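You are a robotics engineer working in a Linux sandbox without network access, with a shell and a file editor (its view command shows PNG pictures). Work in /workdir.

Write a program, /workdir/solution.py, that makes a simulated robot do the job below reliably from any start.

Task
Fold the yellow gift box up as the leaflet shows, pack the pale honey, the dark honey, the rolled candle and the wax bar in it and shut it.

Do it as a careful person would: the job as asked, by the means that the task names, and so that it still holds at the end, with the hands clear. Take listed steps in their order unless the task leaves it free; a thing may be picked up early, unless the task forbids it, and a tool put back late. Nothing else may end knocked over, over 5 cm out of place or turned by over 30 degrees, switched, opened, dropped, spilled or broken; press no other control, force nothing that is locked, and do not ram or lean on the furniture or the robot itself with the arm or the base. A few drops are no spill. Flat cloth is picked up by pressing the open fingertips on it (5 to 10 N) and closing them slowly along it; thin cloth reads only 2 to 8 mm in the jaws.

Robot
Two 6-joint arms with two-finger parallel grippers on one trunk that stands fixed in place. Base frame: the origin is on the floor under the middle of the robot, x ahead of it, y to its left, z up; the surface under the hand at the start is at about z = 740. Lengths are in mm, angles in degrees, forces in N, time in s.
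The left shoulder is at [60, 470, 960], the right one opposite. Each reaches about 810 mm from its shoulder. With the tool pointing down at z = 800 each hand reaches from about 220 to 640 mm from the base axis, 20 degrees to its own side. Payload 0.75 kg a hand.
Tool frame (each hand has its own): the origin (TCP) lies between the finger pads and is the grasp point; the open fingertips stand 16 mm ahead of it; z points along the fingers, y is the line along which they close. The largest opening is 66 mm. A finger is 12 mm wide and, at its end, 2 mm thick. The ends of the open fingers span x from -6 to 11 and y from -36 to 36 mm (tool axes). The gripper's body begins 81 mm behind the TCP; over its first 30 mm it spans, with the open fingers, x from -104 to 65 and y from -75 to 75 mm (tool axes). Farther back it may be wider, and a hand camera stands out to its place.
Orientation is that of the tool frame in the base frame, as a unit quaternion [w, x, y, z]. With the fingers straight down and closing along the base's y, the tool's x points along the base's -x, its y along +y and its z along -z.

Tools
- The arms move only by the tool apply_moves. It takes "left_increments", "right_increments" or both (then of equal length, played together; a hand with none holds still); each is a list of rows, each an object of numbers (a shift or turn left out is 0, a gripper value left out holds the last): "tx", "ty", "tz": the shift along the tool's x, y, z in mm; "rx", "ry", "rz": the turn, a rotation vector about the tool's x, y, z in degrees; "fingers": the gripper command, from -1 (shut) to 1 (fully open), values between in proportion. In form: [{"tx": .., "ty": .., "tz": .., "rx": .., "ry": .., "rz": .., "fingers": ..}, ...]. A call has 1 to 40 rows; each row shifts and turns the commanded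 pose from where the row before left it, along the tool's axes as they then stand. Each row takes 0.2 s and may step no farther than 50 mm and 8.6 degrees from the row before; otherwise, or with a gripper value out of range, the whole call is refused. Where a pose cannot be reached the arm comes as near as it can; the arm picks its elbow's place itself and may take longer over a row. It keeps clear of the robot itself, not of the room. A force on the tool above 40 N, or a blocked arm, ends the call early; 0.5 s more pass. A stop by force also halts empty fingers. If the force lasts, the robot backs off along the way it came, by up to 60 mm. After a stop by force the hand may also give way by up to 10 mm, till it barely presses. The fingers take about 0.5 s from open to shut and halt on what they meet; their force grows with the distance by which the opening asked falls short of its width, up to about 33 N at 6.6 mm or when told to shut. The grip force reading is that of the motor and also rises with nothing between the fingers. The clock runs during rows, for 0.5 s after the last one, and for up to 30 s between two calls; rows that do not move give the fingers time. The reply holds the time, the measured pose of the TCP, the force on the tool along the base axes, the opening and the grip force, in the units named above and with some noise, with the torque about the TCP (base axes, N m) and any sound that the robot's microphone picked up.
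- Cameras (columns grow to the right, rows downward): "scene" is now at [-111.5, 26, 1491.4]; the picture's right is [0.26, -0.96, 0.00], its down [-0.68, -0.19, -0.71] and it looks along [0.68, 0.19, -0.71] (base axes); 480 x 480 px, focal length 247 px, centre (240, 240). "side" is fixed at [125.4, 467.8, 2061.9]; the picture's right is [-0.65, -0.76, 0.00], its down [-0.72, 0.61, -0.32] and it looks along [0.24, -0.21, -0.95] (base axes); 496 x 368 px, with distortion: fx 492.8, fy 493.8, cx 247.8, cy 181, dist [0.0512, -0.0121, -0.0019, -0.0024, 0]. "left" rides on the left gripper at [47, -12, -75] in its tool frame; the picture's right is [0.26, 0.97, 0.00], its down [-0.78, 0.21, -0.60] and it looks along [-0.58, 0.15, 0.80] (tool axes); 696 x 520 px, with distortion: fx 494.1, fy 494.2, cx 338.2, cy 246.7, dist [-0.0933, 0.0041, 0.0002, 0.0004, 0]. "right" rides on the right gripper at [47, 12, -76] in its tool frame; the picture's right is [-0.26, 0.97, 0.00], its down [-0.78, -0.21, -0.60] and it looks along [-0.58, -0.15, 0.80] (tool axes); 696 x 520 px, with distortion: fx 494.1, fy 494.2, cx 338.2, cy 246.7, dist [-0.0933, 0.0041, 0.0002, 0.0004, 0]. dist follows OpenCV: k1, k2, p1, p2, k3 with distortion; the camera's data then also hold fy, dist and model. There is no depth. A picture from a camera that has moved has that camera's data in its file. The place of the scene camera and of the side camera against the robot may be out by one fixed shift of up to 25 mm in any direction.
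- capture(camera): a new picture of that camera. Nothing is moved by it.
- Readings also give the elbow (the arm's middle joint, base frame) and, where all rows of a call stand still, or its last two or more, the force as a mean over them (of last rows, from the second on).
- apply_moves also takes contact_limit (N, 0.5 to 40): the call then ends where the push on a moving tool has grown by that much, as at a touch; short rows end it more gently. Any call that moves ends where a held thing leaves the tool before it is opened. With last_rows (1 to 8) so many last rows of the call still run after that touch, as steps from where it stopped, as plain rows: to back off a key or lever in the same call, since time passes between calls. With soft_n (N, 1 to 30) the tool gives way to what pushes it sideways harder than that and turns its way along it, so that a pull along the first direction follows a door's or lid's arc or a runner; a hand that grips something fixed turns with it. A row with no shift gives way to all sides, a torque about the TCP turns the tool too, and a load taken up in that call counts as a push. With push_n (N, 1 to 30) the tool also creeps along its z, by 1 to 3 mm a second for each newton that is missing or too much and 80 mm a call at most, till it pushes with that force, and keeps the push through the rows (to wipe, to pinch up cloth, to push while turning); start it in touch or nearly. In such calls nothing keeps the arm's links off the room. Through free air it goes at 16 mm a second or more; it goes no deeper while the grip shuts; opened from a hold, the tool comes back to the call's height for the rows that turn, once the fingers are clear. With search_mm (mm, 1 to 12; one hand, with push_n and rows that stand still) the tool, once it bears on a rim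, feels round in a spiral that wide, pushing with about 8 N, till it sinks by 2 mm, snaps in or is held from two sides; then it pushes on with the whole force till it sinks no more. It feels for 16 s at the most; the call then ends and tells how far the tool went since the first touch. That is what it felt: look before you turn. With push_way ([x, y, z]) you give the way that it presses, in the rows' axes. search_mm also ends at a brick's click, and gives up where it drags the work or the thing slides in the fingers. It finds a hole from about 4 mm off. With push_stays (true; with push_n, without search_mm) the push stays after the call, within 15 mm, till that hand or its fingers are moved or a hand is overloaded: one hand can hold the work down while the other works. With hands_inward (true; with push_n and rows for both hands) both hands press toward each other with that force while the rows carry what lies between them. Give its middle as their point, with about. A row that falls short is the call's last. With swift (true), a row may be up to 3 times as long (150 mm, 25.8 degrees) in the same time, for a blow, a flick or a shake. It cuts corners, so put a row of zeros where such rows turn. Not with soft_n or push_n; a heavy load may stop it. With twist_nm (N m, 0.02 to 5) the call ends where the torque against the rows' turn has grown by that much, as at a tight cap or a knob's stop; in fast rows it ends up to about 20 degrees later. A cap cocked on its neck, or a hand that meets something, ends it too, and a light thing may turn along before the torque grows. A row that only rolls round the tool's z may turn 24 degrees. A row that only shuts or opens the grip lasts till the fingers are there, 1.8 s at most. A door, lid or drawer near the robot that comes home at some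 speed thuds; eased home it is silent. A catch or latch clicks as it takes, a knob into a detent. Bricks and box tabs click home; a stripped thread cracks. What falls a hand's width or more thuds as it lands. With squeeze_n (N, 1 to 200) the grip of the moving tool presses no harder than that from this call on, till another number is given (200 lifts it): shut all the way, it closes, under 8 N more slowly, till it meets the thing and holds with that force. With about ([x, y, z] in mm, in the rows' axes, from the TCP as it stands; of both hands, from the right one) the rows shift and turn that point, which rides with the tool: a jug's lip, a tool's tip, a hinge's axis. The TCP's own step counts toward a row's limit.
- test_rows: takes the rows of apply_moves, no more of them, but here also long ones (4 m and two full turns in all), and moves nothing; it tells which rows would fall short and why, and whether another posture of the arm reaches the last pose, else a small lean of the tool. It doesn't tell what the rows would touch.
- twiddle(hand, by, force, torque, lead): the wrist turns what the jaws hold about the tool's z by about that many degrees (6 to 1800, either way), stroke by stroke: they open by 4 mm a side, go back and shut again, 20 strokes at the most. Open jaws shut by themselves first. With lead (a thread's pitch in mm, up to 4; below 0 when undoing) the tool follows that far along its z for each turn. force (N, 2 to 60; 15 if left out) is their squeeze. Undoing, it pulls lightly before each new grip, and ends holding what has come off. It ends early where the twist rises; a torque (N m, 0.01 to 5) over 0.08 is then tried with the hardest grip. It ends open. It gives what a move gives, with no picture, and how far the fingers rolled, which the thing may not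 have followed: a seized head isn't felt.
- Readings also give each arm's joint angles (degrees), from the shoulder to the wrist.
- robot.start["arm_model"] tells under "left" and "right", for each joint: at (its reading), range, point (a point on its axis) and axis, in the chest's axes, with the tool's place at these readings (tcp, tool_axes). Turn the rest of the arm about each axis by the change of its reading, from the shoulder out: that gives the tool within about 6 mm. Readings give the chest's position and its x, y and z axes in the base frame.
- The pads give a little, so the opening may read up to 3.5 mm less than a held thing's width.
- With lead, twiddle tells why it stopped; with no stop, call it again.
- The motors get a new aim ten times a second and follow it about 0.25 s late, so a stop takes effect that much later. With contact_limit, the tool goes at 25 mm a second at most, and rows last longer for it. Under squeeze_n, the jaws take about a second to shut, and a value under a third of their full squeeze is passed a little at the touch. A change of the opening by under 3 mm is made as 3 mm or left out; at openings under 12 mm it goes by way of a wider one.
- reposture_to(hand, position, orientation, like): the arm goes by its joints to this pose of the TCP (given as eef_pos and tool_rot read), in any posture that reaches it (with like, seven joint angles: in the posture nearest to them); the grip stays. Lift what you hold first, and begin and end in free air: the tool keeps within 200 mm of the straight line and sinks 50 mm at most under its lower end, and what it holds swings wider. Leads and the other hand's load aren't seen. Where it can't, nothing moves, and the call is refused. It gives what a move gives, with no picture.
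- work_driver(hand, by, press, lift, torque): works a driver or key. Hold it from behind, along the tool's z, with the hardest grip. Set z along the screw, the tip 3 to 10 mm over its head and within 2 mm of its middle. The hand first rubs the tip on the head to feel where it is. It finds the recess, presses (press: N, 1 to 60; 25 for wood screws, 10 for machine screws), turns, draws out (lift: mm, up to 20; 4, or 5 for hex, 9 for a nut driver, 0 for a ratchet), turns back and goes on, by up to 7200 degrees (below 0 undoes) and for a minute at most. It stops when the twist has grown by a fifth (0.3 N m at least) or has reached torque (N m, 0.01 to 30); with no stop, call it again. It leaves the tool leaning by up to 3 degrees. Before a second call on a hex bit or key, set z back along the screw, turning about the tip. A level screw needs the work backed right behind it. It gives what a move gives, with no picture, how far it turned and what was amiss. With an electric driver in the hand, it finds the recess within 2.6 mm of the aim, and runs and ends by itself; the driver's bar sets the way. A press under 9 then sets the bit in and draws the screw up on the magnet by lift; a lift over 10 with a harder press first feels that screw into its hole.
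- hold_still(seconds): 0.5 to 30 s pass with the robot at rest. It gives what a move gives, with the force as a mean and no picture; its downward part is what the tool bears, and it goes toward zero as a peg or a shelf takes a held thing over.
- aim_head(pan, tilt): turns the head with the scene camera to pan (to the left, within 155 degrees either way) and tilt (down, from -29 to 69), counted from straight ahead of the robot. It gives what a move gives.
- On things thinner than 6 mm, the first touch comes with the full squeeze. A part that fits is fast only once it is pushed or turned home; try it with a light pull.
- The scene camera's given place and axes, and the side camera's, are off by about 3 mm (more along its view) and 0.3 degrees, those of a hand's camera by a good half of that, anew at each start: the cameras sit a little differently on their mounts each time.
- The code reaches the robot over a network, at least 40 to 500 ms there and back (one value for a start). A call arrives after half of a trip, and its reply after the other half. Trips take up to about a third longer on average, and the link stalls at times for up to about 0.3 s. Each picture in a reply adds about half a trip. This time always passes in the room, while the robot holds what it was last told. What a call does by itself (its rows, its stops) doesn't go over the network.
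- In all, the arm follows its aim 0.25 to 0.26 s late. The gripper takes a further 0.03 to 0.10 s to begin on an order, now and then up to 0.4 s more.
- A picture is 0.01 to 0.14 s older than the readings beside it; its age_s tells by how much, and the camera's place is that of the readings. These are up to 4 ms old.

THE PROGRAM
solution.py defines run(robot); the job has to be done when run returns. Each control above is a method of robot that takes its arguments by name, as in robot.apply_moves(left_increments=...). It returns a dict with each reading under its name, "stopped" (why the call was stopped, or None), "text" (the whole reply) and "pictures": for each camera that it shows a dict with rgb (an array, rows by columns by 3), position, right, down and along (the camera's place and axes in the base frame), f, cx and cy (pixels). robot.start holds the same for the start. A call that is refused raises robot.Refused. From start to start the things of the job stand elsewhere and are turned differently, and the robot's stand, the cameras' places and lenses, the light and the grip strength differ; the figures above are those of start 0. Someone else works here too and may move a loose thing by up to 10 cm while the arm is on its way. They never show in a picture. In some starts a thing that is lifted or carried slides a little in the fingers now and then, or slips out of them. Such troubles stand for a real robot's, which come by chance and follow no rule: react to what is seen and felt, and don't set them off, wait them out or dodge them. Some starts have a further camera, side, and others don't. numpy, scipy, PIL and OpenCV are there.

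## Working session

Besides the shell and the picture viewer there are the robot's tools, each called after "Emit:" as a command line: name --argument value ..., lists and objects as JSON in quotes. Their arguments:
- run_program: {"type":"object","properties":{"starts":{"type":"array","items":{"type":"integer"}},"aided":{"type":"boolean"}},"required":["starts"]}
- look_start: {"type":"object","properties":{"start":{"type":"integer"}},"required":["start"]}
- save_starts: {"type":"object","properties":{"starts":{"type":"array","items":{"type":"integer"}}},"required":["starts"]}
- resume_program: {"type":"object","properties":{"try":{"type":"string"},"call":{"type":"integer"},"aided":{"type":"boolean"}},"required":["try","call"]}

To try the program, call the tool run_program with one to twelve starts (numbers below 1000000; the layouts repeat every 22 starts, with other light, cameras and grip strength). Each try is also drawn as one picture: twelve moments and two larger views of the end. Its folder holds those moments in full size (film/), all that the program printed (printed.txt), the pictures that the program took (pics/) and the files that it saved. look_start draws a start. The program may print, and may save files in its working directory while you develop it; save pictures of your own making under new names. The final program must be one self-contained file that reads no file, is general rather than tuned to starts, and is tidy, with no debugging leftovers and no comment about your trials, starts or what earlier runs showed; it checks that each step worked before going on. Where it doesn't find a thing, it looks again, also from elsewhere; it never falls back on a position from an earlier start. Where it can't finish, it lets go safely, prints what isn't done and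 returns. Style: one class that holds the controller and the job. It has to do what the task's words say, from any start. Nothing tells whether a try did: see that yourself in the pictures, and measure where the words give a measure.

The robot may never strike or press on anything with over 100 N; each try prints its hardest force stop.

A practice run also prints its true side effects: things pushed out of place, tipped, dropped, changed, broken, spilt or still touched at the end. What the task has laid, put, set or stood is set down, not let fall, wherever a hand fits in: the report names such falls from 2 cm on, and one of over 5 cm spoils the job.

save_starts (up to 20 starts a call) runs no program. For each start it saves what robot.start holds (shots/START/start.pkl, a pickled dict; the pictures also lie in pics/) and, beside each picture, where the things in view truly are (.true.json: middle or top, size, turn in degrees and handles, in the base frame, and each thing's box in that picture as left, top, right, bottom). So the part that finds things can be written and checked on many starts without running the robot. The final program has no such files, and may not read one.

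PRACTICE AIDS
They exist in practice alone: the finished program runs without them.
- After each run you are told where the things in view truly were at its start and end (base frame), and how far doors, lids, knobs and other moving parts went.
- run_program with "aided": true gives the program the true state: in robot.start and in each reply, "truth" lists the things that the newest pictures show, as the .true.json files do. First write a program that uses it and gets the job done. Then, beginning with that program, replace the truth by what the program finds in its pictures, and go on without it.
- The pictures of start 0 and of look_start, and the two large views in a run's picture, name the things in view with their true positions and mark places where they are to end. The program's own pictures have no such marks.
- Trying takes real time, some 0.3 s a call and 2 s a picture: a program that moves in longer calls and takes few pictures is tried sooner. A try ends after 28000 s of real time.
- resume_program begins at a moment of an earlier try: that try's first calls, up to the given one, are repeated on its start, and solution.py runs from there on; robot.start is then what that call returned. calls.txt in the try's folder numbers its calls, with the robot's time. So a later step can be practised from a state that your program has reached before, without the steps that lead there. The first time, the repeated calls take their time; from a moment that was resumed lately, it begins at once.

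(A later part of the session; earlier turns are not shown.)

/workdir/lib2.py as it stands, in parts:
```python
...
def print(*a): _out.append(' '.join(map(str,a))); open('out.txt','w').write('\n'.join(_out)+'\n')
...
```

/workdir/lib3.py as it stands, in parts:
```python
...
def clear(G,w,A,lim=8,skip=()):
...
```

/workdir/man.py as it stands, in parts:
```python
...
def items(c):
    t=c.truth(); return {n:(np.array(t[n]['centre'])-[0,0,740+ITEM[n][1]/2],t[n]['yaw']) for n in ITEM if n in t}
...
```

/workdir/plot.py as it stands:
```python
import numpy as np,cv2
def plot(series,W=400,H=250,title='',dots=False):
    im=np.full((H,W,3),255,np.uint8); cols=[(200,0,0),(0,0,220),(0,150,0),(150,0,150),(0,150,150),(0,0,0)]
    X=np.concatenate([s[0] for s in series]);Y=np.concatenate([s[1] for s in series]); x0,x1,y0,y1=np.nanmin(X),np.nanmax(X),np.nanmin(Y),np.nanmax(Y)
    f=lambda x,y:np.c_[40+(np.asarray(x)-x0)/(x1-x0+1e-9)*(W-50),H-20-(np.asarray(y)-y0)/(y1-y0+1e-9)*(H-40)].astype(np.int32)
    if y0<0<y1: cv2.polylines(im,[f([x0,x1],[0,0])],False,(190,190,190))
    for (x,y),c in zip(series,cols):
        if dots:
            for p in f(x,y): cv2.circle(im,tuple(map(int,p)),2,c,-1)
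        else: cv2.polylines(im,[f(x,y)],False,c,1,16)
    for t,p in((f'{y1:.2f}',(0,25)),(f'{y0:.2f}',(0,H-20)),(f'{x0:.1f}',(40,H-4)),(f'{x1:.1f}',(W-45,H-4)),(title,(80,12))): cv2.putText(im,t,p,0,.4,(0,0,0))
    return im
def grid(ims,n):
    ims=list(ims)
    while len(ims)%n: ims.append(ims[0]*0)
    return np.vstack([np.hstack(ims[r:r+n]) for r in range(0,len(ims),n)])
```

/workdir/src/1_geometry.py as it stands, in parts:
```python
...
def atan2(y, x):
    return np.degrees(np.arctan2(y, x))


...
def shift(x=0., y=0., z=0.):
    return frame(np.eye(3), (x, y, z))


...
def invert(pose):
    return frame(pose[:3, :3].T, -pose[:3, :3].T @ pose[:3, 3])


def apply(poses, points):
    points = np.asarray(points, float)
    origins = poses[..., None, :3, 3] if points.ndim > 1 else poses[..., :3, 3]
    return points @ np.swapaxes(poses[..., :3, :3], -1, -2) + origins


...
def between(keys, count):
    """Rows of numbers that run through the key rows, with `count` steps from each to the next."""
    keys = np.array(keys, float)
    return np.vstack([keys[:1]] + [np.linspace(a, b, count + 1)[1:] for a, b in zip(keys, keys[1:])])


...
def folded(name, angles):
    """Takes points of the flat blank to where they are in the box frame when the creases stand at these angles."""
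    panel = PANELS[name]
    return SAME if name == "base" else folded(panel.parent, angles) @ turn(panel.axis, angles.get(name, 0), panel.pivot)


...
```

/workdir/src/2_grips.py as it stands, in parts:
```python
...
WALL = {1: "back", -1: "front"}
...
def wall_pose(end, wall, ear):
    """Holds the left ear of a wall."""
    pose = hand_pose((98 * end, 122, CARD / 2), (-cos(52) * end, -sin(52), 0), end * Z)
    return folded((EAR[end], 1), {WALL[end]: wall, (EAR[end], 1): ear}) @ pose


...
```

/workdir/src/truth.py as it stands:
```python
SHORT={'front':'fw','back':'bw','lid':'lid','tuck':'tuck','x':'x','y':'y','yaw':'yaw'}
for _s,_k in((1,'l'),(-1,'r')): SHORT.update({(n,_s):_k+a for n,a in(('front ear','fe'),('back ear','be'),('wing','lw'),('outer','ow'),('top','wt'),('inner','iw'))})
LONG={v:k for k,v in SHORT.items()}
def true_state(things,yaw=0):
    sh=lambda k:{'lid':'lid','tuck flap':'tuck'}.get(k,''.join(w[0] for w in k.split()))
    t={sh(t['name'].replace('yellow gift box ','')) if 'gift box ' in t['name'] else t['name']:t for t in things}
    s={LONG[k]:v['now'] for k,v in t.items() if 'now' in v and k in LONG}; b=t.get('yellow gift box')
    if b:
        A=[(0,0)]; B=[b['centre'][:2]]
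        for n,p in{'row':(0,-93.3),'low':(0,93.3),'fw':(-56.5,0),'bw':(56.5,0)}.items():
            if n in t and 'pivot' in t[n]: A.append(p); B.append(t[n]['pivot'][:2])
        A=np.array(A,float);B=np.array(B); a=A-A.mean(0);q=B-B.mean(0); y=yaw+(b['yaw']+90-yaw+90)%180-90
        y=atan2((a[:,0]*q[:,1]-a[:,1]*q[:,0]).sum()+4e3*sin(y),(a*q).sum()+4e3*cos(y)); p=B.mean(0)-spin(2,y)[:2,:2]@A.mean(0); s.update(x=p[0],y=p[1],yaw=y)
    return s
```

```bash
cd /workdir && cat u8.py; ./lg 105 7 115 156; grep -n "def hand_pts\|def handpts\|def hand_model" -A28 lib*.py man.py | head -60
```

```text
from ld import *
import lib3
def cl(G,w,lim=10,**A): return lib3.clear(G,w,A,lim)
if __name__=='__main__':
  for s,k in((1,'l'),(-1,'r')):
    A=dict(fw=75,bw=70,lfe=85,rfe=85,lbe=75,rbe=75)
    for dy,w,e in((0,66,131),(0,25,75),(-9,10,75),(-18,8,75),(-18,30,115),(-18,66,150)):
        G=shift(1.5*(dy<0),dy*s)@ear_pose(1,s,8,27,60,w); print(k,dy,w,apply(G,[[0,s*w/2,0],[0,-s*w/2,0]]).round().tolist(),cl(G,w,**{**A,k+'be':e}))
117 approach [-47 -129 12] e [-0.4 -0.1 -2.4] F [2 -2 3] w 66.0 box[-10 -1 1]-0/0 
118 settle [-47 -129 12] e [-0.3 1.6 -1.6] F [3 -2 -5] w 66.0 box[-10 -1 1]-0/0 
119 settle [-47 -129 12] e [-0.8 0.8 0.6] F [3 -1 -4] w 66.0 box[-10 -1 1]-0/0 
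120 sweep_ear [-47 -129 6] e [0.9 -0.3 0.2] F [-8 5 6] w 65.6 box[-9 -1 1]0/0 
121 press [-47 -129 6] e [0.9 -0.1 -0.4] F [4 -1 12] w 66.0 box[-9 -1 1]0/0 
122 sweep_ear [-37 -128 8] e [-4.5 -1.1 0.2] F [-9 4 12] w 45.8 box[-13 -2 1]-1/0 rfe=4
123 sweep_ear [-32 -129 9] e [-3.7 0.2 -0. ] F [-9 7 12] w 26.8 box[-14 -2 1]-1/0 rfe=30
124 sweep_ear [-34 -128 11] e [0.9 0.4 -0.1] F [-4 5 9] w 27.0 box[-14 -2 1]-1/0 rfe=40 fw=80
125 sweep_ear [-32 -126 12] e [1.3 0.2 -0. ] F [-4 4 10] w 26.8 box[-14 -2 1]-1/0 rfe=49
126 sweep_ear [-29 -124 11] e [0.8 -0.6 -0.7] F [2 0 13] w 26.0 box[-14 -2 1]-1/0 rfe=59 fw=83
127 sweep_ear [-28 -123 10] e [0.9 -0.2 -0.9] F [-2 1 17] w 25.4 box[-14 -2 1]-1/0 rfe=69 fw=87
128 sweep_ear [-31 -114 11] e [0.6 -0.2 0.3] F [4 -1 14] w 45.2 box[-13 -2 1]-1/0 rfe=103 fw=78
129 sweep_ear [-34 -104 9] e [0.5 0.3 -0. ] F [4 0 15] w 64.0 box[-13 -3 1]-1/0 rfe=148 fw=74
130 wait [-34 -104 9] e [0. -0. -0.] F [4 0 14] w 64.0 box[-13 -3 1]-1/0 
131 sweep_ear [-20 -129 4] e [-0.6 5.7 0.6] F [-9 4 9] w 6.8 box[-10 -1 2]-1/0 rfe=84
132 sweep_ear [-20 -123 10] e [0. -0.6 0.5] F [8 -2 -4] w 7.8 box[-10 -1 2]-2/0 
LOOK 2 [434.9 333.9 -21.8] d [9.6 -1.1 -0. ] fw=73/73 rfe=84/84
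#136 step6 fold_ear[-1, 1] t=284
138 approach [-47 129 12] e [-2. 1.4 -1.5] F [2 1 2] w 66.0 box[-9 -3 2]0/0 
139 settle [-47 129 12] e [0.7 1. 1.5] F [2 1 -5] w 66.0 box[-9 -3 2]0/0 
140 settle [-47 129 12] e [0.1 -0.2 -0.2] F [-7 -5 2] w 66.0 box[-9 -3 2]0/0 
141 sweep_ear [-47 129 6] e [0.3 0.4 0.6] F [-7 -5 9] w 65.6 box[-9 -3 2]0/0 
142 press [-47 129 6] e [0.2 0.5 0.3] F [4 1 10] w 66.0 box[-9 -2 2]0/0 
143 sweep_ear [-37 128 8] e [-4.9 1.9 0.2] F [-10 -7 14] w 45.6 box[-12 -2 1]1/0 lfe=10
144 sweep_ear [-32 130 9] e [-4.3 0.3 0.1] F [-8 -7 14] w 26.4 box[-15 -1 2]1/0 lfe=32 fw=79
145 sweep_ear [-35 129 11] e [-0.3 1. 0.4] F [-5 -6 8] w 27.0 box[-15 1 2]2/0 lfe=41
146 sweep_ear [-34 129 13] e [0.6 -0.1 -0.4] F [-6 -7 10] w 26.4 box[-15 1 1]2/0 lfe=49
147 sweep_ear [-32 127 12] e [1.1 0.3 -0.9] F [5 2 14] w 26.0 box[-15 1 2]2/0 lfe=60 fw=82
148 sweep_ear [-30 125 10] e [0.3 0.4 -0.4] F [1 0 14] w 25.8 box[-15 1 1]2/0 lfe=70 fw=86
149 sweep_ear [-34 117 12] e [0.8 0.3 0. ] F [4 1 15] w 44.8 box[-15 1 1]2/0 lfe=102 fw=78
150 sweep_ear [-37 107 10] e [0.4 -0. -0.1] F [5 1 13] w 63.6 box[-14 2 1]2/0 lfe=149 fw=73
151 wait [-37 107 10] e [-0. -0.1 -0.1] F [5 1 13] w 63.6 box[-14 2 1]2/0 
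152 sweep_ear [-23 132 4] e [-0.6 -4.3 0.6] F [-9 -6 7] w 6.2 box[-12 1 1]2/0 lfe=85
153 sweep_ear [-23 127 10] e [-0.2 1.4 0.3] F [7 3 -4] w 7.0 box[-13 2 1]2/0 
LOOK 2 [433.5 337.7 -19.7] d [9.6 -2.4 -0.1] fw=68/72 lfe=85/85
#157 step7 fold_ear[1, -1] t=325
```

```bash
cd /workdir && ./lg 105 5 254 400
```

```text
258 settle [44 98 53] e [-0.4 -0.3 -2.1] F [7 3 -6] w 33.9 box[4 6 1]0/0 
259 settle [44 98 53] e [-0.5 -0.5 -0.3] F [7 2 -4] w 33.9 box[4 6 1]0/0 
260 grip [44 98 53] e [-0.7 -1.6 0.1] F [5 2 0] w 1.7 box[5 3 2]1/0 lbe=74
261 seat_back [23 90 43] e [3.4 1.3 3.8] F [4 0 8] w 1.7 box[15 1 3]7/1 lbe=84 low=22 bw=91
262 seat_back [26 91 46] e [0.5 2.1 1.8] F [-1 1 -1] w 1.7 box[12 1 1]7/0 lbe=82 low=31 bw=87
263 grip [26 91 46] e [0.5 2.7 2. ] F [-1 1 -4] w 29.7 box[11 2 1]7/0 lbe=76 bw=82
264 seat_back [-11 92 93] e [0.9 0.7 0. ] F [7 2 -4] w 29.7 box[11 2 1]7/0 
LOOK 1 [450.5 325.7 -13.3] d [-6.6 -4. -0.5] bw=81/82 lfe=71/86 low=32/31
#268 step14 lock_side[1] t=559
270 approach [-8 193 63] e [0.7 0.1 0.3] F [1 2 3] w 31.9 box[5 5 1]0/0 
271 grip [-8 193 63] e [1.2 -0.9 -0.8] F [1 2 2] w 1.7 box[6 5 1]0/0 
272 lock_side [-8 51 94] e [1.1 0. 0.4] F [-6 3 4] w 1.7 box[5 6 2]0/0 liw=16 lwt=42 low=90 lfe=90 lbe=92 bw=77
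273 lock_side [-8 38 67] e [1.3 0.8 1.9] F [6 -3 -2] w 24.4 box[5 6 1]0/0 liw=19 lwt=62 lbe=95
274 stroke [-8 35 66] e [1.3 0.1 1.4] F [6 -2 -2] w 27.4 box[5 5 1]0/0 lwt=69
275 stroke [-8 36 73] e [0.8 0.5 0.1] F [-8 -2 5] w 27.2 box[5 4 1]0/0 liw=20 lwt=74 low=88 lbe=93
276 stroke [-8 49 70] e [1.8 -1.1 0.4] F [-8 -3 3] w 0.0 box[6 5 1]0/0 lwt=77 low=85 lbe=88
277 stroke [-8 47 70] e [1.6 -0.4 0.3] F [-8 3 4] w 0.0 box[6 5 1]0/0 
278 stroke [-8 75 85] e [0.4 -0.5 0.4] F [8 -2 -2] w 64.1 box[4 5 1]0/0 liw=19 lwt=78 bw=79
279 stroke [-8 80 62] e [1.5 1. -0.3] F [-7 -3 4] w 64.1 box[4 6 1]-0/0 
280 stroke [-8 66 63] e [2.3 1.9 1.6] F [7 3 -2] w 45.1 box[5 -3 1]0/0 low=87 lbe=91
281 stroke [-8 60 54] e [2.9 1.9 1.7] F [2 2 6] w 42.6 box[6 -6 1]0/0 lwt=73 liw=36 low=91 lfe=93 lbe=98
282 stroke [-8 55 46] e [2.5 1.9 1.6] F [1 2 8] w 39.8 box[6 -12 1]0/0 liw=53 lbe=96
283 stroke [-8 82 35] e [1.1 0.6 0.6] F [-1 0 6] w 25.5 box[4 5 1]0/0 liw=84 lwt=70 lfe=90 lbe=92
284 stroke [-8 80 20] e [2.5 0.1 0.8] F [2 1 6] w 28.3 box[4 4 1]-0/0 liw=89 low=89 lbe=89 bw=81
285 stroke [-8 85 20] e [0.6 0.9 -1.1] F [-8 -2 2] w 20.7 box[3 6 1]-0/0 liw=96
286 stroke [-8 88 21] e [0.9 -0.1 0.1] F [-1 -1 -2] w 14.8 box[4 5 4]-0/2 liw=103
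287 stroke [-8 89 21] e [0. 0. 0.] F [-1 -1 0] w 13.4 box[4 6 3]1/1 liw=108 lwt=67
288 stroke [-8 90 22] e [-1.1 1.8 -1.1] F [2 1 -5] w 9.0 box[3 5 9]0/5 liw=112
289 stroke [-8 90 23] e [0. -0.9 -1.7] F [7 0 0] w 8.4 box[3 4 2]0/0 
290 stroke [-8 90 22] e [0. -0.5 -1.2] F [-3 0 6] w 8.4 box[4 4 2]-0/0 
291 seat_tabs [-8 86 20] e [3.5 2.3 2.9] F [-7 4 12] w 11.5 box[5 1 3]-1/1 liw=106 low=90 lwt=75 bw=83
292 seat_tabs [-8 85 20] e [3.5 3.6 4.4] F [-6 5 13] w 15.4 box[5 0 4]-1/1 liw=103 lwt=77
293 seat_tabs [-8 83 20] e [4.7 2.2 5.1] F [-8 6 14] w 19.0 box[7 -4 4]0/2 
294 seat_tabs [-8 82 20] e [4.2 3.3 5.1] F [-7 5 13] w 22.7 box[7 -6 5]0/2 liw=101 lwt=79
295 heard: click, click
295 stroke [-8 90 26] e [1.4 0.9 -0.6] F [0 -1 -4] w 39.8 box[2 -1 1]-0/0 fw=87 bw=86
296 stroke [-8 76 52] e [-1.6 -0.4 -1.4] F [-1 0 -6] w 61.6 box[2 -1 1]-0/0 
297 stroke [-8 71 78] e [0.3 1.6 -1.3] F [-4 2 2] w 61.6 box[2 -1 1]-0/0 
298 stroke [-8 96 126] e [-0.4 0.9 -1.9] F [0 0 -5] w 61.6 box[2 -1 1]-0/0 
LOOK 1 [442.6 300.2 -13.8] d [-5.5 -4.5 -0.4] lwt=89/78 liw=89/101
#302 step15 lock_side[-1] t=642
304 approach [-8 -188 70] e [0.1 0.4 -1.3] F [7 -10 -5] w 31.6 box[4 6 1]0/0 
305 settle [-8 -188 70] e [1.3 0.4 -0.4] F [8 -11 -6] w 31.6 box[4 6 1]0/0 
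306 settle [-8 -188 70] e [-0.9 -0.9 0.3] F [8 -9 -6] w 31.6 box[4 6 1]0/0 
307 grip [-8 -188 70] e [-1.2 -0.9 0.7] F [8 -9 0] w 1.7 box[4 6 2]0/0 
308 lock_side [-8 -51 94] e [0.9 -2.9 4.2] F [-6 -1 5] w 1.7 box[6 6 1]0/0 riw=16 rwt=44 row=85 rbe=89
309 lock_side [-8 -51 94] e [1. 0.5 1. ] F [-6 -1 6] w 1.7 box[6 6 1]0/0 rwt=47
310 lock_side [-8 -38 67] e [1.1 -0.8 3.5] F [6 1 -4] w 24.1 box[6 7 1]0/0 riw=15 rwt=63 row=90 rfe=90
311 stroke [-8 -35 66] e [1.5 -0.1 2.7] F [-1 2 -2] w 26.9 box[6 7 1]0/0 rwt=71
312 stroke [-8 -36 73] e [0.8 -1.2 1.6] F [-6 4 3] w 26.9 box[6 7 1]-0/0 riw=13 rwt=78 row=88
313 stroke [-8 -49 70] e [0.4 -1. 0.7] F [-7 4 2] w 0.0 box[6 8 1]-0/0 rwt=81
314 stroke [-8 -47 70] e [-0.3 -0.1 0.5] F [0 -1 4] w 0.0 box[5 9 1]-0/0 row=86
315 stroke [-8 -75 85] e [1. -0.8 2.3] F [0 0 -4] w 64.1 box[4 9 1]-0/0 riw=11
316 stroke [-8 -80 62] e [0.3 -0.8 1.6] F [-6 4 3] w 64.1 box[5 10 1]-1/0 rwt=82
317 stroke [-8 -66 63] e [0.6 -1.3 1.9] F [7 -5 -3] w 44.8 box[5 11 1]-0/0 row=89
318 stroke [-8 -60 54] e [1.9 -1.6 3.7] F [6 -5 -1] w 44.8 box[6 16 1]-1/0 rwt=92
319 stroke [-8 -56 46] e [1.9 -3. 3.5] F [1 -3 6] w 38.9 box[6 21 1]-0/0 rwt=100 riw=20
320 stroke [-8 -81 35] e [1.9 -2.6 1.9] F [-6 3 6] w 26.6 box[4 2 1]0/0 riw=50
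321 stroke [-8 -81 20] e [1. -1. 1.2] F [0 -1 4] w 27.7 box[4 4 1]0/0 riw=59
322 stroke [-8 -85 20] e [0.9 -0.8 -0.1] F [-6 3 4] w 23.0 box[4 2 1]0/0 riw=72 rwt=92
323 stroke [-8 -88 21] e [1.3 -0.2 -0. ] F [-7 4 2] w 16.0 box[5 4 2]0/0 riw=96 rwt=75
324 heard: click, click
324 stroke [-8 -93 23] e [0. 0. 0.] F [0 0 1] w 9.8 box[4 2 2]-0/1 riw=100 rwt=81
325 stroke [-8 -90 22] e [0.6 -0.7 0.7] F [5 -5 -3] w 9.8 box[4 4 2]-0/1 bw=89
326 stroke [-8 -90 23] e [0.1 1.1 -0.1] F [5 -4 -4] w 8.4 box[3 6 2]0/0 fw=89
327 stroke [-8 -90 22] e [2.2 0.7 0.9] F [-6 3 7] w 8.4 box[5 6 1]1/0 
328 seat_tabs [-8 -86 20] e [3.7 -2.2 6.6] F [4 -4 5] w 11.2 box[6 7 4]1/1 riw=94 rwt=86
329 stroke [-8 -90 26] e [-1. 0.5 -3.1] F [-6 3 3] w 40.0 box[5 8 1]1/0 
330 stroke [-8 -90 92] e [-0.4 -0.5 -2.3] F [0 -1 -6] w 40.0 box[5 8 1]1/0 
LOOK 1 [449.3 321.1 -13.6] d [-4.8 -5. -0.5] lwt=89/78 liw=89/101
#334 step16 square_side[-1] t=716
336 settle [-8 -87 78] e [-1.4 0.8 -2.6] F [5 -3 -5] w 0.0 box[3 6 1]1/0 
337 settle [-8 -87 78] e [-0.1 0.7 0.3] F [7 -2 -3] w 0.0 box[3 6 1]1/0 
338 square_side [-8 -87 68] e [0.4 -0.6 0.9] F [0 0 6] w 0.0 box[3 6 1]1/0 
339 press [-8 -87 68] e [0.2 -0.2 0.2] F [5 -3 13] w 0.0 box[3 6 1]1/0 
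340 square_side [-8 -87 102] e [0.1 -1.7 0.7] F [0 1 -6] w 0.0 box[3 6 1]0/0 
#340 step17 square_side[1] t=725
342 settle [-8 87 78] e [0. 1.2 -0.6] F [-1 1 1] w 0.0 box[3 6 1]0/0 
343 settle [-8 87 78] e [-1. -1.8 -1. ] F [7 1 -5] w 0.0 box[3 6 1]0/0 
344 square_side [-8 87 68] e [1. 1.3 1.8] F [-1 0 9] w 0.0 box[3 6 1]-0/0 
345 press [-8 87 68] e [0.1 0.4 0.3] F [4 0 11] w 0.0 box[4 6 1]0/0 
346 square_side [-8 87 102] e [1.2 -1.7 1. ] F [0 1 -6] w 0.0 box[-6 3 1]-5/0 
#346 step18 look[] t=735
LOOK 1 [438.9 321.4 -18.8] d [-4.9 -4.8 -0.7] lwt=89/79 liw=89/100
#348 step19 carry['packing'] t=738
PLACE packing [438.9 321.4 -18.8] -> [445. 285. 10.] [-5.7 30. ]
350 approach [-58 0 21] e [0.5 -0.1 -0.1] F [0 0 3] w 39.8 box[4 6 1]0/0 
351 take_front_wall [-58 0 21] e [-1.6 -0.1 -1.6] F [-4 0 2] w 1.7 box[2 6 3]1/1 
352 grip [-58 0 21] e [-1.6 -0.1 -1.6] F [-4 0 2] w 1.7 box[2 6 3]1/1 
353 carry [-33 -60 21] e [-0. -1.2 -1. ] F [-7 1 2] w 1.7 box[21 -28 4]29/2 
354 grip [-33 -60 21] e [2. -1.7 -0.8] F [-5 2 3] w 29.7 box[20 -29 1]29/0 
355 carry [-35 -61 61] e [0.9 -2.1 -1. ] F [-1 1 -5] w 29.7 box[20 -29 1]29/0 
LOOK 1 [442.8 284. 9.5] d [-6.1 -4. -0.4] lwt=90/79 liw=89/100
PLACE packing [442.8 284. 9.5] -> [442.8 284. 9.5] [29.6 29.6]
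#357 step20 pack['pale honey'] t=755
GOODS left pale [386. -39. 20.5 8. ] d[-9. -3.]
363 settle [-107 -311 28] e [-0.9 1.3 -3.3] F [-1 9 3] w 65.8 box[7 3 1]0/0 
364 settle [-107 -311 28] e [0.1 1.6 -3.6] F [0 1 -5] w 65.8 box[7 3 1]0/0 
365 grip [-107 -311 28] e [0.3 0.8 -1.4] F [1 -3 1] w 37.5 box[7 3 1]0/0 
366 take [-107 -311 73] e [-0.2 -0.3 -4.1] F [0 1 -6] w 37.5 box[7 3 1]0/0 
367 STOP reposture_to was refused: it found no way there; nothing moved [-107 -311 114] e [1.5 -0.7 -3.1] F [1 0 -5] w 37.5 box[7 3 1]0/0 
FAIL pack ('pale honey',) reposture_to was refused: it found no way there; nothing moved
369 set_down [-107 -311 34] e [-0.1 0.4 -4.3] F [1 -2 2] w 37.5 box[7 3 1]0/0 
370 settle [-107 -311 34] e [0.2 1.7 -6.3] F [1 -10 -6] w 37.5 box[7 3 1]0/0 
371 settle [-107 -311 34] e [-1.1 0. -0.8] F [1 0 -6] w 37.5 box[7 3 1]0/0 
372 set_down [-107 -311 28] e [-1.3 -0.2 -1.7] F [-1 6 3] w 37.5 box[7 3 1]0/0 
373 grip [-107 -311 28] e [-0.9 -0.3 -1.6] F [-2 7 3] w 45.4 box[7 3 1]0/0 
374 set_down [-107 -311 103] e [0.3 -1.9 1.1] F [-1 1 -4] w 45.4 box[7 3 1]0/0 
LOOK 1 [443.1 283.8 9.5] d [-5.8 -4.2 -0.4] lwt=90/79 liw=89/100
GOODS left pale [384.5 -42.5 38.5 8. ] d[-8.5 -3.5]
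384 settle [-110 -314 28] e [-1.7 -1.5 0.7] F [-2 7 4] w 66.1 box[6 3 1]0/0 
385 settle [-110 -314 28] e [0.3 -1.1 0.4] F [-3 10 2] w 66.1 box[6 3 1]0/0 
386 grip [-110 -314 28] e [2.7 -0.6 0.7] F [-1 6 3] w 38.1 box[6 3 1]0/0 
387 take [-110 -314 73] e [-2.4 -0.6 -1.7] F [1 0 -6] w 38.1 box[6 3 1]0/0 
388 STOP reposture_to was refused: it found no way there; nothing moved [-110 -314 114] e [0.6 -0. -1.7] F [0 0 -5] w 38.1 box[6 3 1]0/0 
FAIL pack ('pale honey',) reposture_to was refused: it found no way there; nothing moved
HALT reposture_to was refused: it found no way there; nothing moved
```

```bash
cd /workdir && cat ld.py; grep -n "def clear" -B32 -A22 lib3.py | cut -c1-200
```

```text
import glob,pickle,time,sys
exec(compile(''.join(open(_f).read() for _f in sorted(glob.glob('/workdir/src/[0-9]*.py'))),'solution.py','exec'))
from plot import grid
np.set_printoptions(precision=1,suppress=True,linewidth=200)
exec(open('/workdir/src/truth.py').read())
def mkarm(start,h):
    import lib3
    k=lib3.Kin(start,h); return SimpleNamespace(name=h,sign=k.sg,shoulder=k.o,limits=k.rng,errors=np.zeros(15),mount=invert(lib3.tool(start,h))@camera_pose(start['pictures'][h]))
def readq(arm,r):
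    import lib3
    return nearest_joints(arm,lib3.tool(r,arm.name),lib3.joints(r,arm.name))
def draw(v,flip=True):
    im=(v.rgb[...,::-1]*(.6+.4*v.open[...,None])).astype(np.uint8).copy(); e=v.edges
    for p,n,f,m in zip(e.pixel,e.normal,e.found,e.miss): cv2.circle(im,tuple(((p+n*m)*8).astype(int).tolist()),10,(255,0,0) if f and abs(m)<2 else (0,0,255),-1,16,3)
    return im[::-1,::-1].copy() if flip else im
def load(d):
    L=[pickle.load(open(f,'rb')) for f in sorted(glob.glob(d+'/pic*.pkl'))]
    for l in L: l['pic']['rgb']=cv2.imdecode(l['pic']['rgb'],1)
    return L
def vw(l,arm=None): return make_view(l['pic']) if l['cam'] in('scene','side') else make_view(l['pic'],arm or l['arm'],l['q'])
58-def sh(x=0,y=0,z=0): return T(p=[x,y,z])
59-FLIP=T(Rz(180))
60-def torq(kin,q):
61-    M,P,A=kin.chain(q); g=np.array([0,0,-9.81e-3])
62-    ms=[(1,.8,(P[1]+P[2])/2+.2*(P[2]-P[1])),(2,.32,P[2]+(P[3]-P[2])*.55),(3,.41,P[3]+(P[4]-P[3])*.5),(4,.12,P[4]+(P[5]-P[4])*.5),(5,.7,ap(M,[-12,0,-110]))]
63-    return np.array([sum(A[j]@np.cross(c-P[j],m*g) for k,m,c in ms if k>=j) for j in range(6)])
64-def lerp(A,G,t): return T(A[:3,:3]@rv(lg(A[:3,:3].T@G[:3,:3])*t),A[:3,3]+(G[:3,3]-A[:3,3])*t)
65-def sym(h): return h+[(x,-y) for x,y in h[::-1]]
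66-PAN={'base':(None,None,None,sym([(-56.5,93.3),(56.5,93.3)])),
67- 'fw':('base',(-56.5,0),(0,1),sym([(-56.5,90),(-119.3,90)])),'bw':('base',(56.5,0),(0,-1),sym([(56.5,90),(119.5,90)])),
68- 'lid':('bw',(119.5,0),(0,-1),sym([(119.5,82),(229.2,82)])),
69- 'tuck':('lid',(229.2,0),(0,-1),sym([(229.2,78.2),(265,78.2),(273.1,76.7),(280.4,72.2),(285.3,65.6),(287.6,55.2)]))}
70-for k,s_ in(('l',1),('r',-1)):
71-    m=lambda P,a=1:[(x*a,y*s_) for x,y in P]; E_=[(59.8,90),(117.3,90),(115.8,117.2),(102.3,142.7),(64.3,142.7),(60,138.5)]
72-    PAN[k+'fe']=('fw',(0,90*s_),(s_,0),m(E_,-1)); PAN[k+'be']=('bw',(0,90*s_),(s_,0),m(E_))
73-    PAN[k+'ow']=('base',(0,93.3*s_),(s_,0),m([(-58.2,93.3),(58.2,93.3),(58.2,156.3),(-58.2,156.3)]))
74-    PAN[k+'wt']=(k+'ow',(0,156.3*s_),(s_,0),m([(-54,156.3),(54,156.3),(54,163.2),(-54,163.2)]))
75-    PAN[k+'iw']=(k+'wt',(0,163.2*s_),(s_,0),m([(-53.9,163.2),(53.9,163.2),(51,224.4),(-51,224.4)]))
76-    PAN[k+'lw']=('lid',(0,82*s_),(s_,0),m([(122.8,82),(123.9,91),(127.7,100),(134.3,109.6),(143.8,118.9),(157.5,129.3),(169.2,136.4),(204.3,136.4),(223.6,82)]))
77-def panel(n,A):
78-    par,p,ax,_=PAN[n]
79-    return np.eye(4) if par is None else panel(par,A)@about([*p,1.4],[*ax,0],A.get(n,0))
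80-def cuboid(x,y,d,st=6):
81-    g=np.stack(np.meshgrid(*[np.linspace(a,b,int((b-a)/st)+2) for a,b in(x,y,d)],indexing='ij'),-1); m=np.ones(g.shape[:3],bool); m[1:-1,1:-1,1:-1]=0
82-    return g[m]*[1,1,-1]
83-BODY=dict(rail=cuboid((-29,21),(-75,75),(97,127)),mount=cuboid((-108,-24),(-28,28),(97,150)),cam=cuboid((16,61),(-35,15),(78,125)),wrist=cuboid((-39,31),(-40,40),(127,230)))
84-FING=np.array([(u*min(5.2+.4*d,27),v*(2+.305*min(d,70)),-d) for d in np.r_[0:30:3,30:98:5] for u in np.linspace(-1,1,9) for v in(0,.5,1)])
85-def parts(w): return dict(BODY,fp=FING+[0,w/2,0],fm=(FING+[0,w/2,0])*[1,-1,1])
86-def pdist(P,poly):
87-    a=np.array(poly,float); d=np.roll(a,-1,0)-a; r=P[:,None,:2]-a; t=np.clip((r*d).sum(2)/(d*d).sum(1),0,1)
88-    e=np.linalg.norm(r-t[...,None]*d,axis=2).min(1); c=d[:,0]*r[...,1]-d[:,1]*r[...,0]; e[(c>=0).all(1)|(c<=0).all(1)]=0
89-    return np.hypot(e,P[:,2]-1.4)-1.4
90:def clear(G,w,A,lim=8,skip=()):
91-    out={}
92-    for k,P in parts(w).items():
93-        P=ap(G,P)
94-        if P[:,2].min()<lim: out[k+'/table']=int(P[:,2].min())
95-        for n in PAN:
96-            if n in skip and k[0]=='f': continue
97-            d=pdist(ap(inv(panel(n,A)),P),PAN[n][3]).min()
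98-            if d<lim: out[k+'/'+n]=int(round(d))
99-    return out
100-SAG=np.array([0,.166,.134,.6,.4,0]); FR0=np.array([.21,.63,.46,.2,.29,.31]); FR1=np.array([0,.083,0,.107,.18,0]); STIFF=np.array([2.5,4.2,7,.8,2.5,.5])
101-class Arm:
102-    def __init__(s,start,h):
103-        s.h=h; s.kin=Kin(start,h); s.cmd=tool(start,h); s.cam=inv(s.cmd)@campose(start['pictures'][h]); s.loose=True
104-        s.off=np.zeros(6); s.shift=np.zeros(3); s.bias=np.zeros(6); s.q=s.read(start); s.dir=np.zeros(6); s.f=1
105-    def tip(s,q): return T(p=s.shift)@s.kin.fk(q+s.off)@TIP
106-    def solve(s,G,q):
107-        q,e=s.kin.ik(T(p=-s.shift)@G@inv(TIP),q+s.off); return q-s.off,e
108-    def read(s,r): return s.kin.ik(tool(r,s.h),joints(r,s.h))[0]
109-    def lead(s,q,F=None):
110-        t=torq(s.kin,q); d=(FR0+FR1*np.abs(t))*s.dir+s.bias
111-        if F is not None:
112-            M,P,A=s.kin.chain(q); Jp=np.radians(np.cross(A,(M@TIP)[:3,3]-P)).T; give=Jp.T*.0573/STIFF[:,None]
```

```bash
cd /workdir && for s in 2 5 7; do ./lg 105 $s 48 104 | grep -E "raise_wall|wait" | grep -vE "^#" | grep -E "[bf]w=" ; done; cat > u9.py <<'E'
from u8 import *
for w,e in (120,-15),(154,-24),(160,-26),(166,-28),(170,-30),(170,-34):
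    G=shift(z=-2)@wall_pose(1,w,e); print(w,e,G[:3,3],G[:3,2].round(2),lib3.clear(G,2,dict(bw=w,lbe=e),25,skip=('lbe',)))
E
python3 u9.py
```

```text
68 raise_wall [127 94 29] e [-72.7 27.8 14.2] F [5 2 -1] w 2.0 box[-1 -11 1]-1/0 lbe=-3 bw=96
69 raise_wall [127 94 29] e [5.4 0.5 5.9] F [9 3 3] w 3.4 box[52 -14 2]-26/1 lbe=-16 bw=142
70 wait [25 119 29] e [4.3 2. 5.1] F [6 4 1] w 3.0 box[-11 -8 3]-7/1 lbe=-18 bw=144
71 raise_wall [55 122 43] e [2.4 0.3 1.7] F [-7 -5 6] w 2.0 box[-3 -13 27]-6/10 lbe=4 lwt=6 low=2 liw=2 bw=93
92 raise_wall [-98 111 25] e [0. -1. 0.6] F [1 3 0] w 2.0 box[4 -9 2]-0/0 lfe=46 bw=76
94 raise_wall [-25 119 29] e [-33. 2.1 12.8] F [-4 -5 5] w 2.0 box[5 -10 2]-0/0 lfe=7 fw=81
95 raise_wall [-25 119 29] e [-0. 1. 4.4] F [-10 -3 11] w 3.8 box[7 -10 1]-1/0 lfe=-17 fw=144
97 raise_wall [-55 122 43] e [0.7 0.5 -0. ] F [5 5 -4] w 2.0 box[13 -6 9]5/4 lfe=5 low=2 fw=91
70 raise_wall [178 76 29] e [-124.8 46.5 12.9] F [4 2 -2] w 2.0 box[5 -4 2]0/0 lbe=-3 bw=96
71 raise_wall [178 76 29] e [5.9 -0.6 6.4] F [5 -1 7] w 3.4 box[100 -17 2]-30/1 lbe=-17 bw=143
72 wait [25 119 29] e [5.4 2.5 6.2] F [5 2 6] w 2.8 box[-1 1 5]-2/2 lbe=-20 low=2 lfe=2 bw=145
73 raise_wall [55 122 43] e [0.6 -0.3 -0.4] F [-8 -4 2] w 1.7 box[-4 1 18]-6/7 lbe=5 lwt=3 liw=2 bw=93
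95 raise_wall [-98 111 25] e [-1.1 -0.6 1. ] F [1 1 0] w 2.0 box[6 3 2]1/0 lfe=46 bw=78
97 raise_wall [-25 119 29] e [-34.1 0.2 14.8] F [-5 -4 6] w 2.0 box[7 1 2]1/0 lfe=10 fw=76
98 raise_wall [-25 119 29] e [0.3 -0.5 5.4] F [-12 -3 11] w 3.6 box[8 1 2]0/0 lfe=-17 fw=144
100 raise_wall [-55 122 43] e [0.3 0.1 0.3] F [5 5 -4] w 1.7 box[10 4 9]4/4 lfe=3 low=2 fw=92
69 raise_wall [90 107 29] e [-36.6 14.3 13.5] F [6 0 -4] w 2.0 box[-11 -3 3]1/1 lbe=-4 bw=95
70 raise_wall [90 107 29] e [4.1 1.2 4.2] F [6 1 9] w 4.2 box[19 -1 1]-16/0 lbe=-16 bw=143
72 raise_wall [55 122 43] e [-1.3 0.2 -2.1] F [-8 -2 2] w 2.0 box[-24 0 11]-8/4 lbe=7 low=2 bw=92
96 raise_wall [-98 111 25] e [1.1 -0.3 2.9] F [2 2 -1] w 2.0 box[-9 -4 2]1/0 lfe=48 bw=77
98 raise_wall [-25 119 29] e [-38.5 -0.4 13.7] F [-7 -5 4] w 2.6 box[-7 -6 2]1/1 lfe=16 fw=63
99 raise_wall [-25 119 29] e [-0.9 -0.2 3.7] F [-10 -2 8] w 4.4 box[-4 -7 1]0/0 lfe=-16 fw=142
101 raise_wall [-55 122 43] e [1.3 -0.5 1.2] F [6 3 -6] w 2.0 box[4 0 13]8/5 lfe=7 low=3 fw=90
120 -15 [ 42.9 120.9  39.5] [ 0.1 -0.8 -0.6] {'mount/table': 22, 'cam/llw': 10, 'fp/llw': 19, 'fm/llw': 22}
154 -24 [ 24.9 119.2  29.3] [ 0.4 -0.7 -0.6] {'rail/table': 18, 'rail/liw': 18, 'cam/llw': 12, 'fp/low': 23, 'fp/llw': 20, 'fm/llw': 24}
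160 -26 [ 22.3 118.8  26.8] [ 0.5 -0.7 -0.5] {'rail/table': 14, 'rail/liw': 12, 'cam/llw': 12, 'fp/table': 24, 'fp/low': 21, 'fp/llw': 21, 'fm/low': 25, 'fm/llw': 25}
166 -28 [ 19.9 118.3  24. ] [ 0.5 -0.7 -0.5] {'rail/table': 7, 'rail/liw': 6, 'cam/llw': 14, 'fp/table': 20, 'fp/low': 18, 'fp/llw': 21, 'fm/table': 24, 'fm/low': 22}
170 -30 [ 18.4 117.7  22.4] [ 0.5 -0.7 -0.5] {'rail/table': 2, 'rail/liw': 2, 'cam/llw': 15, 'fp/table': 18, 'fp/low': 16, 'fp/llw': 21, 'fm/table': 22, 'fm/low': 20}
170 -34 [ 18.7 116.5  24.2] [ 0.5 -0.7 -0.5] {'rail/table': 11, 'rail/liw': 11, 'cam/llw': 17, 'fp/table': 20, 'fp/low': 18, 'fp/llw': 23, 'fm/table': 23, 'fm/low': 21}
```

```bash
cd /workdir && cat > u9.py <<'E'
from u8 import *
def contact(G,w,end,side,wall):
    """ear angle needed to clear the sweeping finger, and where it touches (r, height on wall), finger point"""
    F=np.array([(u*min(5.2+.4*d,27),v*(2+.305*min(d,70)),-d) for d in np.r_[0:70:1.] for u in np.linspace(-1,1,15) for v in(0,.5,1)])
    F=(F+[0,w/2,0])*[1,side,1]
    P=apply(invert(folded(WALL[end],{WALL[end]:wall}))@G,F)
    h=abs(P[:,0])-56.5; y=P[:,1]*side-90; z=P[:,2]-1.4
    r=np.hypot(y,z); th=atan2(z,y)+np.degrees(1.4/r)
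    ok=(h>3.3)&(h<60)&(r<52.7)&(h<45.8+(52.7-r)*.53)
    if not ok.any(): return None
    i=np.where(ok,th,-999).argmax(); return th[i],r[i],h[i],F[i]
def show(end,keys,wall,side=1,pose=None,n=2):
    pose=pose or ear_pose
    K=between(keys,n); prev=None
    for k in K:
        G=pose(end,side,*k); c=contact(G,k[3],end,side,wall)
        slip=''
        if prev and c:
            W=invert(folded(WALL[end],{WALL[end]:wall}))
            a=apply(W@prev[0],c[3]+[0,side*(prev[1]-k[3])/2,0]); b=apply(W@G,c[3])
            f=lambda P:np.array([np.hypot(P[1]*side-90,P[2]-1.4),abs(P[0])]); slip=f(b)-f(a)
        e={1:'l',-1:'r'}[side]+{1:'b',-1:'f'}[end]+'e'
        A=dict(fw=80,bw=88,lfe=85*(end>0),rfe=85*(end>0)); A[{1:'bw',-1:'fw'}[end]]=wall; A[e]=max(c[0],0) if c else 0
        cc={a:b for a,b in lib3.clear(G,k[3],A,12,skip=(e,'low','row','base')).items() if not(a[0]=='f' and 'table' in a)}
        print(k,np.round(c[:3]) if c else None,c[3] if c else '','slip',slip,cc); prev=G,k[3]
if __name__=='__main__':
    show(1,[(46, -3, 5, 66), (46, 0, 12, 27), (42, 22, 36, 24), (26, 28, 54, 32), (8, 27, 60, 66)],85); print()
    show(-1,[(36, -2, 4, 66), (36, 2, 12, 27), (33, 16, 30, 26), (22, 22, 50, 28), (2, 18, 60, 66)],85); print()
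    show(1,[(26, 28, 54, 32), (-4, 27, 62, 66)],85,n=4); print()
    show(1,[(26, 28, 54, 32), (-4, 27, 62, 66)],85,-1,n=4); print()
E
python3 u9.py
```

```text
[46. -3.  5. 66.] [-18.  53.  45.] [-14.3  33.  -37. ] slip  {'mount/llw': -1, 'fm/lwt': 9, 'fm/liw': 11}
[46.  -1.5  8.5 46.5] [ 9. 45. 50.] [-19.6  23.2 -36. ] slip [-3.6  1.3] {'fm/lwt': 8, 'fm/liw': 10}
[46.  0. 12. 27.] [37. 36. 13.] [-5.2 13.5  0. ] slip [ 8. -2.] {'fm/lwt': 8, 'fm/liw': 10}
[44.  11.  24.  25.5] [49. 39. 18.] [-5.2 12.8  0. ] slip [2.5 4.9] {'fm/lwt': 8, 'fm/liw': 10}
[42. 22. 36. 24.] [58. 53. 40.] [-13.6  20.4 -21. ] slip [ 7.2 -0.8] {'fm/lwt': 9, 'fm/liw': 11}
[34. 25. 45. 28.] [68. 53. 44.] [-15.6  23.9 -26. ] slip [-2.5 -0.6] {'fm/lwt': 11}
[26. 28. 54. 32.] [79. 52. 43.] [-15.6  25.9 -26. ] slip [-0.6 -1.8] {}
[17.  27.5 57.  49. ] [102.  46.  49.] [-16.4  35.  -28. ] slip [-7.9  4.2] {}
[ 8. 27. 60. 66.] [146.  17.  28.] [ 5.2 35.   0. ] slip [-1.2  1.2] {'fp/bw': 9}

[36. -2.  4. 66.] [-21.  53.  43.] [ 11.2  33.  -36. ] slip  {'fm/lwt': 11}
[36.   0.   8.  46.5] [ 8. 41. 52.] [ 20.4  23.2 -38. ] slip [-5.6  1.5] {'fm/lwt': 10}
[36.  2. 12. 27.] [34. 49. 48.] [ 19.6  13.5 -36. ] slip [ 8.8 -2.1] {'fm/lwt': 10}
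[34.5  9.  21.  26.5] [46. 52. 46.] [ 18.4  13.2 -33. ] slip [3.6 1.9] {'fm/lwt': 10}
[33. 16. 30. 26.] [54. 50. 46.] [ 17.2  18.6 -30. ] slip [ 4.7 -0. ] {'fm/lwt': 10}
[27.5 19.  40.  27. ] [65. 47. 48.] [ 17.6  25.  -31. ] slip [ 1.1 -2.2] {'cam/llw': 1, 'fm/lwt': 12}
[22. 22. 50. 28.] [76. 51. 46.] [ 18.4  26.1 -33. ] slip [ 3.  -3.7] {'cam/lbe': 7, 'cam/llw': -1}
[12. 20. 55. 47.] [105.  42.  50.] [ 19.2  36.2 -35. ] slip [-9.9  2. ] {'cam/lid': 8, 'cam/lbe': 4, 'cam/llw': -1, 'wrist/llw': 2}
[ 2. 18. 60. 66.] [173.  15.  59.] [-20.4  46.6 -38. ] slip [-3.8 -2.7] {'rail/llw': 9, 'cam/bw': 4, 'cam/lid': -1, 'cam/lbe': 1, 'cam/llw': -1, 'wrist/tuck': 8, 'wrist/llw': -1, 'fp/fw': 2}

[26. 28. 54. 32.] [79. 52. 43.] [-15.6  25.9 -26. ] slip  {}
[18.5 27.8 56.  40.5] [93. 50. 47.] [-17.2  31.4 -30. ] slip [-5.1  1. ] {'fp/lfe': 7}
[11.  27.5 58.  49. ] [108.  49.  47.] [-18.   36.3 -32. ] slip [-2.  -1.6] {}
[ 3.5 27.2 60.  57.5] [126.  25.  18.] [-5.2 30.8  0. ] slip [-0.3 -2.8] {'mount/fw': 10, 'mount/lfe': 12}
[-4. 27. 62. 66.] [155.  21.  17.] [ 5.2 35.   0. ] slip [ 5. -5.] {'mount/fw': 2, 'mount/lfe': 8, 'fp/bw': 9}

[26. 28. 54. 32.] [79. 52. 43.] [-15.6 -25.9 -26. ] slip  {}
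[18.5 27.8 56.  40.5] [93. 50. 47.] [-17.2 -31.4 -30. ] slip [-5.1  1. ] {'fm/rfe': 7}
[11.  27.5 58.  49. ] [108.  49.  47.] [-18.  -36.3 -32. ] slip [-2.  -1.6] {}
[ 3.5 27.2 60.  57.5] [126.  25.  18.] [ -5.2 -30.8   0. ] slip [-0.3 -2.8] {'mount/fw': 10, 'mount/rfe': 12, 'cam/rlw': 12}
[-4. 27. 62. 66.] [155.  21.  17.] [  5.2 -35.    0. ] slip [ 5. -5.] {'mount/fw': 2, 'mount/rfe': 8, 'cam/rlw': 10, 'fm/bw': 9}
```

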